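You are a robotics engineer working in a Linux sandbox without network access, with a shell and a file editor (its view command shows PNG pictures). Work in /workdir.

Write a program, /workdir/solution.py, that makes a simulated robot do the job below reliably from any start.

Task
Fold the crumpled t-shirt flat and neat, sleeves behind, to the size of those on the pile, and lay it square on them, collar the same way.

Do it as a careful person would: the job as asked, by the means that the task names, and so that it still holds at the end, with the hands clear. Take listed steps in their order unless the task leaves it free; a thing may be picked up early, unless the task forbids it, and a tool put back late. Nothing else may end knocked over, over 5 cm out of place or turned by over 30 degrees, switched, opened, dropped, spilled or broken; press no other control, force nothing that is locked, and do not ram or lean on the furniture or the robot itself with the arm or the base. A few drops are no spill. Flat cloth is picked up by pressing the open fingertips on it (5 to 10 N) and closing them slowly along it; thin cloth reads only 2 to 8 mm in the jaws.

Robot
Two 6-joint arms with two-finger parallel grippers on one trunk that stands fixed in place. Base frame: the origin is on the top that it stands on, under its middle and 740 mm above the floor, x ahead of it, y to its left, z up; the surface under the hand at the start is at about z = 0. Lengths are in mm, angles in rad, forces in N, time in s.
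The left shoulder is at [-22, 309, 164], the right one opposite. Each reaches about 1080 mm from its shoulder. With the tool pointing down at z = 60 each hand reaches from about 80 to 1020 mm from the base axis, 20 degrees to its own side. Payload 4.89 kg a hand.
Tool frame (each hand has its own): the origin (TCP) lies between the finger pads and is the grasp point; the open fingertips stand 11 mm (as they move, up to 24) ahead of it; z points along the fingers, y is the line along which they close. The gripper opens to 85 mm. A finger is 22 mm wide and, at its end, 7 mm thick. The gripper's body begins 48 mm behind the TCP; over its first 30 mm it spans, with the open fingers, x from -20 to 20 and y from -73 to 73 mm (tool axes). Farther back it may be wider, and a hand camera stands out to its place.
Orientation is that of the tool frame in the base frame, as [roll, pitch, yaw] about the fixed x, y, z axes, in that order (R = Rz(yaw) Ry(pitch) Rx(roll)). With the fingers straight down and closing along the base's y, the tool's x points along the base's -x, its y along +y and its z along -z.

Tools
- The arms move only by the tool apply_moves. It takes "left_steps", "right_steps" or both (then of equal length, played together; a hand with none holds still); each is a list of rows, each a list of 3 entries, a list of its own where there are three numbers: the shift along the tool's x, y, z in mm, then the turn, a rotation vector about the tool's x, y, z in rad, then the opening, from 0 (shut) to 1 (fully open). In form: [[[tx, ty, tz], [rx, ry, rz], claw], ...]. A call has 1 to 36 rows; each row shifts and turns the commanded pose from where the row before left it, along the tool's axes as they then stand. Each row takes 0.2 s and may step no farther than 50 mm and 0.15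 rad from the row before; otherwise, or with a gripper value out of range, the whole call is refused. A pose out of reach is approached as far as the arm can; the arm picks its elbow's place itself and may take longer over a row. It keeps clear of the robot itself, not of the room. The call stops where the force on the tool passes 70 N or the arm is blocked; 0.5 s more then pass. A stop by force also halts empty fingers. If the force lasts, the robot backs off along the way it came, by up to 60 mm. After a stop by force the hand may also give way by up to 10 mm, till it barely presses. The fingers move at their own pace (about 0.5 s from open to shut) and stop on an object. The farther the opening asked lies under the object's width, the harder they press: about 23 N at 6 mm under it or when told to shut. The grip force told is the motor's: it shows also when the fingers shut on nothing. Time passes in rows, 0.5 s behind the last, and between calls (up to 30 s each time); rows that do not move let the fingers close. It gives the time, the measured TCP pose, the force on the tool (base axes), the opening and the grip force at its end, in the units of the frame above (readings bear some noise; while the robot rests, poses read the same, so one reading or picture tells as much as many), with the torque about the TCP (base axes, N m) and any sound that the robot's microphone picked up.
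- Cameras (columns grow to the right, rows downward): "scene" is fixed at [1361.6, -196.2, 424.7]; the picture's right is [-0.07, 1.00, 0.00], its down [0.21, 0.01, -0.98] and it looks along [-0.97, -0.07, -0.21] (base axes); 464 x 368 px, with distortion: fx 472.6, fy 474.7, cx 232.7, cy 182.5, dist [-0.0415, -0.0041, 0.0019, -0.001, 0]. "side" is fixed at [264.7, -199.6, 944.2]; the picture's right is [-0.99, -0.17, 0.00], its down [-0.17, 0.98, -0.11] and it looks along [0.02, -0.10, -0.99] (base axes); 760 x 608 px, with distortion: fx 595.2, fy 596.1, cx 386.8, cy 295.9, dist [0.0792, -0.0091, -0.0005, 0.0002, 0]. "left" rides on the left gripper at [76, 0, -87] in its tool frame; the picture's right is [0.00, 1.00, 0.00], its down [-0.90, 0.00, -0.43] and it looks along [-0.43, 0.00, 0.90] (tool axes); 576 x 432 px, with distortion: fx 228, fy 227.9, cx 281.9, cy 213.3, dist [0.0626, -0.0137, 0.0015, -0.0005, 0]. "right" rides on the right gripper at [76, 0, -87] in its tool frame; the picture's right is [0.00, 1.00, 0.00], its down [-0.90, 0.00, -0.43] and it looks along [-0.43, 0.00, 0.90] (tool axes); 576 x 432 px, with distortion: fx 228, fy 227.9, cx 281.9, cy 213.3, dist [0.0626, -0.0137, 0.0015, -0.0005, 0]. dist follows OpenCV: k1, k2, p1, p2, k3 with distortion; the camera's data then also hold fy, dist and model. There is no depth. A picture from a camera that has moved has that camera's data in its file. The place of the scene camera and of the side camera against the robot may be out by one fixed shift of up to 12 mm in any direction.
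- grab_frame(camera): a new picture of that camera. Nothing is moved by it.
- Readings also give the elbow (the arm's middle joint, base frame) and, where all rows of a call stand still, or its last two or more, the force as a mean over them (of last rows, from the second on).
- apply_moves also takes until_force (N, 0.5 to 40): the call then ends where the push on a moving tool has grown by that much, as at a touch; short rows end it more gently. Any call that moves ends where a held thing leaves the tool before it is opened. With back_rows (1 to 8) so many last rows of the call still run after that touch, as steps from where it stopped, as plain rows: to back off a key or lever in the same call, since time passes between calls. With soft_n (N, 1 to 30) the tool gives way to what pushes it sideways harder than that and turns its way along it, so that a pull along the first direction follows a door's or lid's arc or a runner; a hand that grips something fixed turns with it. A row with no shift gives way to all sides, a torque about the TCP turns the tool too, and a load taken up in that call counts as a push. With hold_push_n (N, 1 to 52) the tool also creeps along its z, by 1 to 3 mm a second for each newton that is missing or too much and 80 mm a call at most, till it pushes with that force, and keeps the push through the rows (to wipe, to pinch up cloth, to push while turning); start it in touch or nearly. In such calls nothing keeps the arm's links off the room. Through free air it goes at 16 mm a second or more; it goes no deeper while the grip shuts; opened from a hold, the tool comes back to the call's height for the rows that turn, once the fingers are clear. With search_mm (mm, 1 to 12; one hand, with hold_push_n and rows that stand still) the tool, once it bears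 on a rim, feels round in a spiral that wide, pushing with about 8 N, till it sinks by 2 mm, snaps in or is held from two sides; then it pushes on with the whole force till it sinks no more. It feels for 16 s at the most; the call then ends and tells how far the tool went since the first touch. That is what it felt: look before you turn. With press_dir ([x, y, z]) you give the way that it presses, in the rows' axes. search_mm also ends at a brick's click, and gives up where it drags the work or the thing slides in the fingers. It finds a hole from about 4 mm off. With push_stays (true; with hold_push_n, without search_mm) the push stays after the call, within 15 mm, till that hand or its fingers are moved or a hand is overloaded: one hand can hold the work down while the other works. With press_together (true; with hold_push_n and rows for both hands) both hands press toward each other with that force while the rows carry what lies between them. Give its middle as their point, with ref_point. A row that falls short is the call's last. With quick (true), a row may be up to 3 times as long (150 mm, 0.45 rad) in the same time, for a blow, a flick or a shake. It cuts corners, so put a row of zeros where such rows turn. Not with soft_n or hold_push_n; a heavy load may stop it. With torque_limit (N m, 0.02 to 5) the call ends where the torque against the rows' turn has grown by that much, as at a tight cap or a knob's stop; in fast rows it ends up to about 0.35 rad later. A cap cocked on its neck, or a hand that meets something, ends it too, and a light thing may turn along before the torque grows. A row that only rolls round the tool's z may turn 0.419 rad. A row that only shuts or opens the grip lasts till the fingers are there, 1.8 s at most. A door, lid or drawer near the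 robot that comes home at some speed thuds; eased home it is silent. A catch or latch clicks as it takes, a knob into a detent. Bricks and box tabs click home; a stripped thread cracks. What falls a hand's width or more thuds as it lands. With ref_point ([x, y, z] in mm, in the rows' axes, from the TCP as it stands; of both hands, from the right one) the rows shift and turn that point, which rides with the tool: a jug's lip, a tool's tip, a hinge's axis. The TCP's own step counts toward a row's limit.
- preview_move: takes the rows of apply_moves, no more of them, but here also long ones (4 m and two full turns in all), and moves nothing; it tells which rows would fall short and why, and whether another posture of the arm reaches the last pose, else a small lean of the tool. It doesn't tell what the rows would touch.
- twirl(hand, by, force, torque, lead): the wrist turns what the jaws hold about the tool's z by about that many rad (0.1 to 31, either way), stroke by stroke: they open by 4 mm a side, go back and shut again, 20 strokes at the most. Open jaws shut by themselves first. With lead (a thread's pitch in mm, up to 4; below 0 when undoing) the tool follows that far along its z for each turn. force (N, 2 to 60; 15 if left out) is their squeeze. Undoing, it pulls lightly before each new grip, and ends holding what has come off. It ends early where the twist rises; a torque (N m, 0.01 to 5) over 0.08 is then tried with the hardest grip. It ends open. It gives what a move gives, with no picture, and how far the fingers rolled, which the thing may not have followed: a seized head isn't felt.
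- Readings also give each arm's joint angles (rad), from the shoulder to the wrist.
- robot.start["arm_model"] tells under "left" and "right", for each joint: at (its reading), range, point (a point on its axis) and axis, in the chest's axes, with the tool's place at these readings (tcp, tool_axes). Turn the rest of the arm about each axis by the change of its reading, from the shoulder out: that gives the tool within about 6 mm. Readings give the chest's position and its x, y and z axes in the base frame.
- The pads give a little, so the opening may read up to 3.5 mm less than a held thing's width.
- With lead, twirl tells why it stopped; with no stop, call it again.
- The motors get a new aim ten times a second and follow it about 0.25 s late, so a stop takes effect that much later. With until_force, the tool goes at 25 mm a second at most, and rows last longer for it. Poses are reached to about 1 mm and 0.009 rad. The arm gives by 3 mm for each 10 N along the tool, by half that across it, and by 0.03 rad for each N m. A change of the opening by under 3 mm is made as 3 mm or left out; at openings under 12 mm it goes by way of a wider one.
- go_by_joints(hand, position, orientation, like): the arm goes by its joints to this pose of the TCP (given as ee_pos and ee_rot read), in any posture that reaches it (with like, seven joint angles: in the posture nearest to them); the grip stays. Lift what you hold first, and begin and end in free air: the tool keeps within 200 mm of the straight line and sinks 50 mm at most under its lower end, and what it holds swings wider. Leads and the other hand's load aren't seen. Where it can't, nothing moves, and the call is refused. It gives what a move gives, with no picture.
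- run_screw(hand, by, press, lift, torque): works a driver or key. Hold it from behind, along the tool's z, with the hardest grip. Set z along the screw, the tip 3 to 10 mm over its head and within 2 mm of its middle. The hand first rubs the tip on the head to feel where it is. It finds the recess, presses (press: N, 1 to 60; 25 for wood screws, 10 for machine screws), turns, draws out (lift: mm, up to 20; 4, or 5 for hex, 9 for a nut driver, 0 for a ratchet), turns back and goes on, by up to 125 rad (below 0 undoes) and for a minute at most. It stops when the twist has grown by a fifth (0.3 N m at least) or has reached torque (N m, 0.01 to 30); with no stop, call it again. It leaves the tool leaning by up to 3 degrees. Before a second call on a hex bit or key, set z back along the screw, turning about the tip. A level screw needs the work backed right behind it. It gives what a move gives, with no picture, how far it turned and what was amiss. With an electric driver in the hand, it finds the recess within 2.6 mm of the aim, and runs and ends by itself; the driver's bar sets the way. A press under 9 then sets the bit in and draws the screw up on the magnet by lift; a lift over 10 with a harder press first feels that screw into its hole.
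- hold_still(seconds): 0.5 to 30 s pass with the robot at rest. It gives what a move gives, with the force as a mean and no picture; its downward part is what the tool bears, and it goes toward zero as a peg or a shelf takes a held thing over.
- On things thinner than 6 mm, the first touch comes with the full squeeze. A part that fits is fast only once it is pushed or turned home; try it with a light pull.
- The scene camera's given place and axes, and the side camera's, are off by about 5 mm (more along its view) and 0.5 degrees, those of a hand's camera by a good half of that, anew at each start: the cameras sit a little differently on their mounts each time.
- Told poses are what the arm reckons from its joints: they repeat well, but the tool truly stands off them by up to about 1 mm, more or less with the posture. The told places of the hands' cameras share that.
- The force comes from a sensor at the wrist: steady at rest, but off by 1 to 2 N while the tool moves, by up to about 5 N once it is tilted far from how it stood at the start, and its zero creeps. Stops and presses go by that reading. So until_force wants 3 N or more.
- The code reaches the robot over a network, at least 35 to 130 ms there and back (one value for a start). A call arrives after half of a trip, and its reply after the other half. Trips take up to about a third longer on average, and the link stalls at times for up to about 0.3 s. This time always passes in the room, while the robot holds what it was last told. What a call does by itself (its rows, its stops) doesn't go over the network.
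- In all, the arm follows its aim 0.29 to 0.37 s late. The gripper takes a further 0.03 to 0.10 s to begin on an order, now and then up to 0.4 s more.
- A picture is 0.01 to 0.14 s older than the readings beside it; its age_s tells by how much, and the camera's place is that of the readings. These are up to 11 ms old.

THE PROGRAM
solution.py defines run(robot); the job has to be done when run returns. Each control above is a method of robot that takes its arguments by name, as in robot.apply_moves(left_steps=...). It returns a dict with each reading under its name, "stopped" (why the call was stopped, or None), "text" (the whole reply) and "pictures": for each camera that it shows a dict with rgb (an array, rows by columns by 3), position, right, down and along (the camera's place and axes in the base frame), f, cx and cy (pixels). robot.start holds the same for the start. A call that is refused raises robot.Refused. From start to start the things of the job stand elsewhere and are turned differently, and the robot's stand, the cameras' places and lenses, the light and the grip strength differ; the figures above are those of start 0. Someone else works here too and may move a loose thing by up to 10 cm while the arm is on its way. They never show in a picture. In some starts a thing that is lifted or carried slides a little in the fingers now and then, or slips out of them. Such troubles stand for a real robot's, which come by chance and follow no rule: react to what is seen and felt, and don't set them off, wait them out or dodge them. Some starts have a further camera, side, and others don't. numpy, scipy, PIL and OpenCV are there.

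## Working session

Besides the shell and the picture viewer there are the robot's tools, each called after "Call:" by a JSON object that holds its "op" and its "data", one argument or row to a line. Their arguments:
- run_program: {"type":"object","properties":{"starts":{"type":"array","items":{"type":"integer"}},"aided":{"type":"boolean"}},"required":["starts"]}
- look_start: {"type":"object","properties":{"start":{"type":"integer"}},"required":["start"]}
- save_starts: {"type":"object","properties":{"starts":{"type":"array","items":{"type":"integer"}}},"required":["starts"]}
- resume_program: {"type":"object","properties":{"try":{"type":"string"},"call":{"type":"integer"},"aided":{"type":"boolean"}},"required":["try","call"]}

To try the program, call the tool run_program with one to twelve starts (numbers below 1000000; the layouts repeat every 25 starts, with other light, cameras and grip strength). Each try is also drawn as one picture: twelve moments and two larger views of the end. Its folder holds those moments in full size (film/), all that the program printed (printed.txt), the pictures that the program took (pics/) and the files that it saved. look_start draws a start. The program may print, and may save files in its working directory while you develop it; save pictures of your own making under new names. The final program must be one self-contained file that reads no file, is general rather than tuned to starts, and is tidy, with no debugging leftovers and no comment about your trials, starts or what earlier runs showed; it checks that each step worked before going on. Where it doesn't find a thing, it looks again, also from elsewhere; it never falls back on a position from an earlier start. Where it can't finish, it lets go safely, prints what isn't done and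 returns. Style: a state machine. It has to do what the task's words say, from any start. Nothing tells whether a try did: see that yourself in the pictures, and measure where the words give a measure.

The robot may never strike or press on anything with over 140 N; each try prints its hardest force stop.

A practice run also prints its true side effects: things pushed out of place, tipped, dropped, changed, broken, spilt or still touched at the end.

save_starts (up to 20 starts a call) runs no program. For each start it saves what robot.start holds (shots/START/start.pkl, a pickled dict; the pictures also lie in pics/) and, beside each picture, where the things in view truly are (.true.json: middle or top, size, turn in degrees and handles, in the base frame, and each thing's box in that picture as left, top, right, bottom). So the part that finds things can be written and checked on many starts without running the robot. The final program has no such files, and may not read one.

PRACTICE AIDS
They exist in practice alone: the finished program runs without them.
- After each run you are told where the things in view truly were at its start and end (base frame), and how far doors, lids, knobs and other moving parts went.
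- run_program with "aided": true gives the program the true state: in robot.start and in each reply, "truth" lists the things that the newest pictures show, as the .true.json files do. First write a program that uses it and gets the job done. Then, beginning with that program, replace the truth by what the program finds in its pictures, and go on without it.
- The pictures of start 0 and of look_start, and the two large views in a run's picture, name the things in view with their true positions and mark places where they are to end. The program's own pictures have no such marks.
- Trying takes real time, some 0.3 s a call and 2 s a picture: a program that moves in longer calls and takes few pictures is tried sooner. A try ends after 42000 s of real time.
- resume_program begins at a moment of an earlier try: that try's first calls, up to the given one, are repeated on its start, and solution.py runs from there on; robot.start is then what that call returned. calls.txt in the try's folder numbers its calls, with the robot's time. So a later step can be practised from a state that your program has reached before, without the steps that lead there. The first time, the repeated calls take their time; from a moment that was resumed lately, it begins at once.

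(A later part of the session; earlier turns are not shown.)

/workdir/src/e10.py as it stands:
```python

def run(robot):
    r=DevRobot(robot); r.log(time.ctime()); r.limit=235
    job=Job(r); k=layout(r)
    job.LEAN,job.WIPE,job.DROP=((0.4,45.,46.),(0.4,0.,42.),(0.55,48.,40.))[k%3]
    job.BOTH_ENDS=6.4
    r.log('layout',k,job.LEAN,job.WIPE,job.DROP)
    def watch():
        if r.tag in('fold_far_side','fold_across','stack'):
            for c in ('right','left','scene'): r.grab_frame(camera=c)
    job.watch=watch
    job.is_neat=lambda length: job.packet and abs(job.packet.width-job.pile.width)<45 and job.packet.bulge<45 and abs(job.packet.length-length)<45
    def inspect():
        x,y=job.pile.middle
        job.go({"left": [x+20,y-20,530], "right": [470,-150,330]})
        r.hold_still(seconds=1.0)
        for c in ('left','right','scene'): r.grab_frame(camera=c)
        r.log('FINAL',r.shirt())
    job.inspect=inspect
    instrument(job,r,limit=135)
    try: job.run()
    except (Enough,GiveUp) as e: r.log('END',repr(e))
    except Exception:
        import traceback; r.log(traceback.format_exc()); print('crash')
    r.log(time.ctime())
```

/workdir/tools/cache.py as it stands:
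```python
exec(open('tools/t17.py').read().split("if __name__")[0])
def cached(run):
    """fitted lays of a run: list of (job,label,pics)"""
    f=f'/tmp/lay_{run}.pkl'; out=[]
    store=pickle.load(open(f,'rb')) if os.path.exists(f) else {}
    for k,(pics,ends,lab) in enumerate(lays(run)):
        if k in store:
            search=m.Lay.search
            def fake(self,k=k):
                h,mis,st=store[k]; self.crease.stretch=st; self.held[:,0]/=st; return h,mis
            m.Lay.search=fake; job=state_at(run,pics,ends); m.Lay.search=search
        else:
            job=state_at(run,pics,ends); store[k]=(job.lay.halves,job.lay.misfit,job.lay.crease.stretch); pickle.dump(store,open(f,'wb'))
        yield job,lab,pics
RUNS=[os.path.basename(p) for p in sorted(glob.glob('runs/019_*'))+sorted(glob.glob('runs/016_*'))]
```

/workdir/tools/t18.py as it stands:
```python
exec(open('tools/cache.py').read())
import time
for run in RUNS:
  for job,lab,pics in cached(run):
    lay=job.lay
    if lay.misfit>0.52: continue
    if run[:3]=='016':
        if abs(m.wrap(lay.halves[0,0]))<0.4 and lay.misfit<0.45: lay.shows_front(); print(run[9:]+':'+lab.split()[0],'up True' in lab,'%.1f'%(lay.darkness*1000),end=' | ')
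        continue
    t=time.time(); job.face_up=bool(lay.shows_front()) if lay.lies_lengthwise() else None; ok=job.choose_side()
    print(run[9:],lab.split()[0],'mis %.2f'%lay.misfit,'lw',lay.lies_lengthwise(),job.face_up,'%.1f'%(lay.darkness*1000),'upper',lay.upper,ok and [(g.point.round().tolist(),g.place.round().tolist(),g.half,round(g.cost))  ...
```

```bash
cd /workdir && sed -i 's/    t=time.time(); job.face_up=bool/    lay.shows_front(); t=time.time(); job.face_up=bool/' tools/t18.py && time python3 tools/t18.py 2>&1 | tail -60
```

```text
25 3 mis 0.33 lw False None 2.0 upper 1 [([-180.0, 639.0], [246.0, -149.0], 1, 20), ([-230.0, 107.0], [430.0, -316.0], 0, 11)] 0.1s
25 7 mis 0.18 lw False None 1.7 upper 1 False 0.1s
26 3 mis 0.34 lw False None 7.1 upper 1 [([-221.0, 503.0], [170.0, -108.0], None, 90), ([-205.0, 89.0], [473.0, -312.0], 0, 11)] 0.1s
26 5 mis 0.26 lw True False 3.2 upper 0 [([142.0, 639.0], [214.0, -90.0], 0, 6), ([142.0, 61.0], [370.0, -613.0], 0, 0)] 0.1s
26 7 mis 0.45 lw False None 2.3 upper 0 [([216.0, 639.0], [520.0, -210.0], 1, 14), ([252.0, 56.0], [160.0, -608.0], None, 90)] 0.1s
27 3 mis 0.24 lw False None 9.0 upper 0 [([-201.0, 546.0], [168.0, -102.0], None, 90), ([-142.0, 61.0], [472.0, -406.0], 0, 0)] 0.1s
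27 5 mis 0.18 lw False None 1.9 upper 0 False 0.1s
27 7 mis 0.30 lw False None 3.8 upper 0 False 0.1s
28 3 mis 0.35 lw False None 7.2 upper 1 [([-220.0, 492.0], [168.0, -110.0], None, 90), ([-205.0, 89.0], [471.0, -297.0], 0, 5)] 0.1s
28 5 mis 0.40 lw False None 5.4 upper 0 [([120.0, 639.0], [183.0, -161.0], 0, 17), ([142.0, 61.0], [392.0, -627.0], 1, 0)] 0.1s
29 3 mis 0.30 lw False None 2.7 upper 1 [([-200.0, 639.0], [263.0, -131.0], 1, 13), ([-230.0, 107.0], [433.0, -305.0], 0, 23)] 0.1s
29 5 mis 0.18 lw False None -0.4 upper 0 [([-216.0, 639.0], [483.0, -265.0], 0, 0), ([-142.0, 61.0], [200.0, -777.0], 0, 2)] 0.1s
29 6 mis 0.10 lw True True 14.2 upper 1 [([-142.0, 639.0], [480.0, -106.0], 0, 1), ([-142.0, 61.0], [463.0, -693.0], 0, 1)] 0.1s
29 7 mis 0.12 lw True False 5.6 upper 1 [([-142.0, 639.0], [406.0, -68.0], 0, 0), ([-142.0, 61.0], [467.0, -664.0], 0, 0)] 0.1s
30 3 mis 0.36 lw False None 10.2 upper 1 False 0.4s
30 5 mis 0.23 lw False None 9.7 upper 0 [([216.0, 639.0], [206.0, -98.0], 0, 15), ([142.0, 61.0], [390.0, -603.0], 1, 16)] 0.1s
31 3 mis 0.34 lw False None 8.8 upper 1 [([-219.0, 507.0], [162.0, -128.0], None, 90), ([-260.0, 129.0], [470.0, -252.0], 0, 0)] 0.3s
31 7 mis 0.22 lw False None 0.2 upper 1 False 0.1s
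33 5 mis 0.36 lw False None 2.0 upper 1 False 0.1s
33 7 mis 0.30 lw False None 5.1 upper 1 False 0.1s
34 3 mis 0.38 lw False None 4.7 upper 1 False 0.3s
34 5 mis 0.20 lw False None 9.0 upper 0 False 0.1s
34 8 mis 0.27 lw False None 6.3 upper 0 [([-216, 560], [207.0, -132.0], 0, 8), ([-142.0, 61.0], [506.0, -536.0], 0, 13)] 0.1s
35 3 mis 0.35 lw False None 2.2 upper 0 False 0.4s
35 7 mis 0.24 lw False None 3.9 upper 0 False 0.3s
36 3 mis 0.18 lw False None 1.2 upper 1 [([-216.0, 639.0], [299.0, -62.0], 1, 0), ([-260.0, 129.0], [445.0, -247.0], 0, 18)] 0.1s
36 6 mis 0.15 lw False None 4.7 upper 1 False 0.1s
37 3 mis 0.33 lw False None 2.9 upper 1 [([-236.0, 487.0], [160.0, -134.0], None, 90), ([-260.0, 129.0], [442.0, -228.0], 0, 0)] 0.3s
37 5 mis 0.08 lw True False 3.7 upper 1 [([142.0, 639.0], [197.0, -112.0], 0, 10), ([142.0, 61.0], [334.0, -667.0], 0, 0)] 0.1s
37 7 mis 0.24 lw False None 2.3 upper 1 False 0.4s
13:4 False 1.8 | 14:4 False 0.7 | 14:5 True 15.6 | 14:6 False 0.1 | 14:7 True 17.0 | 15:4 True 6.1 | 15:7 False 4.5 | 16:4 False 0.5 | 16:5 True 15.3 | 16:6 False 1.7 | 16:7 True 16.2 | 17:4 False 2.3 | 17:5 False 1.7 | 17:6 True 17.0 | 17:7 False 2.1 | 18:5 False 0.6 | 18:6 True 16.9 | 19:4 False 1.8 | 19:5 True 17.4 | 19:6 False 1.6 | 19:7 True 16.5 | 20:4 False 2.9 | 20:5 False 10.5 | 20:6 False 2.3 | 21:4 False 3.0 | 21:5 False 9.0 | 21:6 False 1.5 | 21:7 True 15.6 | 22:4 True 0.6 | 22:5 False 8.5 | 22:6 True 16.3 | 23:4 False 1.4 | 24:4 False 1.6 | 24:5 True 18.5 | 24:6 False 3.9 | 
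real	0m31.492s
user	0m30.505s
sys	0m0.979s
```

```bash
cd /workdir && cp solution.py src/solution_019.py && cat src/core.py src/see.py src/job.py src/dev.py src/e10.py > solution.py && time python3 tools/mock.py 0 2 9 2>&1 | tail -60; grep -h -- '--\|END\|Trace\|Error' /tmp/mock0/log.txt | head -40
```

```text
  ARMS 129 fold_across (30, 14, [521.0, 170.0, 300.0], [273.0, 170.0, 300.0])
  ARMS 163 stack (31, 3, [216.0, 417.0, 85.0], [216.0, 171.0, 85.0])
  ARMS 167 inspect (36, 0, [216.0, 417.0, 160.0], [216.0, 171.0, 160.0])
start 0 sim time 168
  ARMS 129 fold_across (28, 14, [520.0, 170.0, 300.0], [274.0, 170.0, 300.0])
  ARMS 145 take_packet (36, 11, [583.0, -180.0, 130.0], [343.0, -179.0, 130.0])
  ARMS 164 stack (29, 4, [214.0, 417.0, 79.0], [214.0, 171.0, 79.0])
  ARMS 167 inspect (35, 0, [214.0, 417.0, 154.0], [214.0, 171.0, 154.0])
start 2 sim time 168
  ARMS 109 fold_across (28, 14, [520.0, 170.0, 300.0], [274.0, 170.0, 300.0])
start 9 sim time 148
-- find_pile at call 0
-- survey at call 7
-- draw_out at call 10
-- lay_rope at call 13
-- take_tail at call 15
-- spread at call 18
-- survey at call 23
-- take_side at call 26
-- spread at call 28
-- survey at call 32
-- take_side at call 35
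-- spread at call 37
-- survey at call 40
-- take_side at call 43
-- spread at call 45
-- survey at call 48
-- fold_far_side at call 51
-- take_hem at call 58
-- fold_across at call 63
-- take_packet at call 71
-- stack at call 78
-- inspect at call 91
real	0m33.427s
user	0m38.041s
sys	0m2.650s
```

Call:
{"op": "run_program", "data": {
  "starts": [38,39,40,41,42,43,44,45,46,47,48,49],
  "aided": true
}}

```text
start 38: the program ran to its end; ended at 112 s after 88 calls; force stops 0; side effects: none; picture: runs/020_start38/film.png
truly, at the start (base frame, mm): blue work t-shirt middle [284.0, -185.0, 16.0], its own corners (two of the hem, then the upper outer ends) [[322.0, -151.0, 36.0], [205.0, -114.0, 38.0], [228.0, -207.0, 35.0], [364.0, -178.0, 43.0]], the middle of its top edge [237.0, -310.0, 35.0], 30% lying open
truly, at the end (base frame, mm): blue work t-shirt middle [368.0, -416.0, -4.0], its own corners (two of the hem, then the upper outer ends) [[581.0, -209.0, -49.0], [317.0, -207.0, 26.0], [280.0, -526.0, 8.0], [568.0, -596.0, -145.0]], the middle of its top edge [334.0, -690.0, 2.0], 59% lying open; white basket middle [-90.0, -710.0, 30.0], turned 90.0 degrees

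start 39: the program ran to its end; ended at 158 s after 63 calls; force stops 0; side effects: none; picture: runs/020_start39/film.png
truly, at the start (base frame, mm): blue work t-shirt middle [244.0, -181.0, 16.0], its own corners (two of the hem, then the upper outer ends) [[294.0, -177.0, 36.0], [223.0, -77.0, 38.0], [186.0, -165.0, 35.0], [313.0, -224.0, 43.0]], the middle of its top edge [131.0, -253.0, 35.0], 30% lying open; folded blue t-shirt middle [347.0, 294.0, 29.0], turned 91.0 degrees
truly, at the end (base frame, mm): blue work t-shirt middle [366.0, -331.0, 14.0], its own corners (two of the hem, then the upper outer ends) [[387.0, -79.0, 27.0], [290.0, -356.0, 23.0], [333.0, -675.0, 6.0], [367.0, -412.0, 19.0]], the middle of its top edge [496.0, -474.0, 2.0], 32% lying open

start 40: the program ran to its end; ended at 156 s after 65 calls; force stops 1, the hardest at 70 N; side effects: none; picture: runs/020_start40/film.png
truly, at the start (base frame, mm): blue work t-shirt middle [261.0, -191.0, 16.0], its own corners (two of the hem, then the upper outer ends) [[311.0, -187.0, 36.0], [240.0, -88.0, 38.0], [203.0, -175.0, 35.0], [330.0, -234.0, 43.0]], the middle of its top edge [149.0, -263.0, 35.0], 30% lying open; folded blue t-shirt middle [347.0, 294.0, 29.0], turned 91.0 degrees
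truly, at the end (base frame, mm): blue work t-shirt middle [370.0, -453.0, -2.0], its own corners (two of the hem, then the upper outer ends) [[212.0, -191.0, 3.0], [556.0, -145.0, -49.0], [576.0, -670.0, -113.0], [360.0, -553.0, 11.0]], the middle of its top edge [300.0, -742.0, 2.0], 68% lying open

start 41: the program ran to its end; ended at 138 s after 54 calls; force stops 0; side effects: work tee is still touched; picture: runs/020_start41/film.png
truly, at the start (base frame, mm): blue work t-shirt middle [275.0, -183.0, 16.0], its own corners (two of the hem, then the upper outer ends) [[324.0, -171.0, 36.0], [237.0, -85.0, 38.0], [215.0, -178.0, 35.0], [350.0, -214.0, 43.0]], the middle of its top edge [176.0, -273.0, 35.0], 30% lying open
truly, at the end (base frame, mm): blue work t-shirt middle [297.0, -268.0, 9.0], its own corners (two of the hem, then the upper outer ends) [[107.0, -92.0, 3.0], [552.0, -22.0, -24.0], [370.0, -56.0, 6.0], [215.0, -532.0, 1.0]], the middle of its top edge [165.0, -258.0, 17.0], 48% lying open

start 42: the program ran to its end; ended at 167 s after 76 calls; force stops 0; side effects: none; picture: runs/020_start42/film.png
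truly, at the start (base frame, mm): blue work t-shirt middle [286.0, -202.0, 16.0], its own corners (two of the hem, then the upper outer ends) [[322.0, -166.0, 36.0], [203.0, -137.0, 38.0], [232.0, -228.0, 35.0], [366.0, -190.0, 43.0]], the middle of its top edge [248.0, -330.0, 35.0], 29% lying open
truly, at the end (base frame, mm): blue work t-shirt middle [273.0, -384.0, 6.0], its own corners (two of the hem, then the upper outer ends) [[127.0, -798.0, 6.0], [481.0, -568.0, 14.0], [343.0, -62.0, 1.0], [503.0, -466.0, 3.0]], the middle of its top edge [321.0, -138.0, 2.0], 53% lying open

start 43: the program ran to its end; ended at 112 s after 85 calls; force stops 0; side effects: none; picture: runs/020_start43/film.png
truly, at the start (base frame, mm): blue work t-shirt middle [322.0, -139.0, 16.0], its own corners (two of the hem, then the upper outer ends) [[368.0, -119.0, 36.0], [267.0, -49.0, 38.0], [262.0, -145.0, 35.0], [401.0, -156.0, 43.0]], the middle of its top edge [241.0, -246.0, 35.0], 30% lying open; folded blue t-shirt middle [347.0, 294.0, 29.0], turned 91.0 degrees
truly, at the end (base frame, mm): blue work t-shirt middle [390.0, -386.0, -11.0], its own corners (two of the hem, then the upper outer ends) [[588.0, -158.0, -67.0], [317.0, -167.0, 4.0], [292.0, -506.0, 10.0], [574.0, -550.0, -183.0]], the middle of its top edge [376.0, -663.0, 2.0], 58% lying open; white basket middle [-90.0, -710.0, 30.0], turned 90.0 degrees

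start 44: the program ran to its end; ended at 124 s after 85 calls; force stops 0; side effects: none; picture: runs/020_start44/film.png
truly, at the start (base frame, mm): blue work t-shirt middle [305.0, -229.0, 16.0], its own corners (two of the hem, then the upper outer ends) [[349.0, -205.0, 36.0], [244.0, -144.0, 38.0], [246.0, -239.0, 35.0], [385.0, -240.0, 43.0]], the middle of its top edge [232.0, -341.0, 35.0], 30% lying open
truly, at the end (base frame, mm): blue work t-shirt middle [332.0, -504.0, 4.0], its own corners (two of the hem, then the upper outer ends) [[193.0, -666.0, 1.0], [339.0, -280.0, 2.0], [347.0, -539.0, 9.0], [573.0, -609.0, -129.0]], the middle of its top edge [321.0, -724.0, 2.0], 43% lying open; white basket middle [-90.0, -710.0, 30.0], turned 90.0 degrees

start 45: the program ran to its end; ended at 161 s after 77 calls; force stops 0; side effects: work tee is still touched; picture: runs/020_start45/film.png
truly, at the start (base frame, mm): blue work t-shirt middle [340.0, -270.0, 16.0], its own corners (two of the hem, then the upper outer ends) [[385.0, -247.0, 36.0], [281.0, -183.0, 38.0], [281.0, -279.0, 35.0], [420.0, -283.0, 43.0]], the middle of its top edge [265.0, -381.0, 35.0], 29% lying open; folded blue t-shirt middle [347.0, 244.0, 29.0], turned 91.0 degrees; folded blue t-shirt middle [329.0, 239.0, 9.0], turned 89.0 degrees
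truly, at the end (base frame, mm): blue work t-shirt middle [256.0, -440.0, 7.0], its own corners (two of the hem, then the upper outer ends) [[425.0, -645.0, 11.0], [218.0, -797.0, 15.0], [548.0, -392.0, 2.0], [189.0, -323.0, 1.0]], the middle of its top edge [270.0, -145.0, 2.0], 54% lying open

start 46: the program ran to its end; ended at 159 s after 64 calls; force stops 0; side effects: none; picture: runs/020_start46/film.png
truly, at the start (base frame, mm): blue work t-shirt middle [293.0, -207.0, 16.0], its own corners (two of the hem, then the upper outer ends) [[341.0, -190.0, 36.0], [246.0, -113.0, 38.0], [233.0, -208.0, 35.0], [371.0, -230.0, 43.0]], the middle of its top edge [204.0, -307.0, 35.0], 30% lying open
truly, at the end (base frame, mm): blue work t-shirt middle [365.0, -422.0, 2.0], its own corners (two of the hem, then the upper outer ends) [[291.0, -105.0, 10.0], [476.0, -123.0, 2.0], [569.0, -539.0, -116.0], [345.0, -554.0, 8.0]], the middle of its top edge [344.0, -691.0, 2.0], 63% lying open

start 47: the program ran to its end; ended at 113 s after 85 calls; force stops 0; side effects: none; picture: runs/020_start47/film.png
truly, at the start (base frame, mm): blue work t-shirt middle [346.0, -225.0, 16.0], its own corners (two of the hem, then the upper outer ends) [[392.0, -203.0, 36.0], [290.0, -135.0, 38.0], [287.0, -231.0, 35.0], [426.0, -240.0, 43.0]], the middle of its top edge [267.0, -332.0, 35.0], 30% lying open
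truly, at the end (base frame, mm): blue work t-shirt middle [377.0, -434.0, -2.0], its own corners (two of the hem, then the upper outer ends) [[563.0, -268.0, -75.0], [344.0, -205.0, 23.0], [355.0, -533.0, 6.0], [576.0, -619.0, -133.0]], the middle of its top edge [319.0, -710.0, 2.0], 57% lying open; white basket middle [-90.0, -710.0, 30.0], turned 90.0 degrees

start 48: the program ran to its end; ended at 162 s after 68 calls; force stops 0; side effects: none; picture: runs/020_start48/film.png
truly, at the start (base frame, mm): blue work t-shirt middle [313.0, -205.0, 16.0], its own corners (two of the hem, then the upper outer ends) [[358.0, -182.0, 36.0], [254.0, -118.0, 38.0], [254.0, -214.0, 35.0], [393.0, -217.0, 43.0]], the middle of its top edge [239.0, -316.0, 35.0], 29% lying open; folded blue t-shirt middle [347.0, 294.0, 29.0], turned 91.0 degrees
truly, at the end (base frame, mm): blue work t-shirt middle [245.0, -488.0, 10.0], its own corners (two of the hem, then the upper outer ends) [[488.0, -557.0, 2.0], [229.0, -785.0, 2.0], [257.0, -763.0, 13.0], [188.0, -85.0, 12.0]], the middle of its top edge [320.0, -424.0, 8.0], 48% lying open

start 49: the program ran to its end; ended at 144 s after 62 calls; force stops 0; side effects: none; picture: runs/020_start49/film.png
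truly, at the start (base frame, mm): blue work t-shirt middle [260.0, -186.0, 16.0], its own corners (two of the hem, then the upper outer ends) [[298.0, -152.0, 36.0], [181.0, -116.0, 38.0], [204.0, -209.0, 35.0], [340.0, -178.0, 43.0]], the middle of its top edge [214.0, -311.0, 35.0], 30% lying open; folded blue t-shirt middle [346.0, 294.0, 29.0], turned 91.0 degrees; folded blue t-shirt middle [329.0, 289.0, 9.0], turned 89.0 degrees
truly, at the end (base frame, mm): blue work t-shirt middle [383.0, -399.0, 15.0], its own corners (two of the hem, then the upper outer ends) [[381.0, -21.0, 46.0], [458.0, -297.0, 2.0], [423.0, -604.0, 1.0], [393.0, -362.0, 1.0]], the middle of its top edge [363.0, -648.0, 14.0], 29% lying open
```

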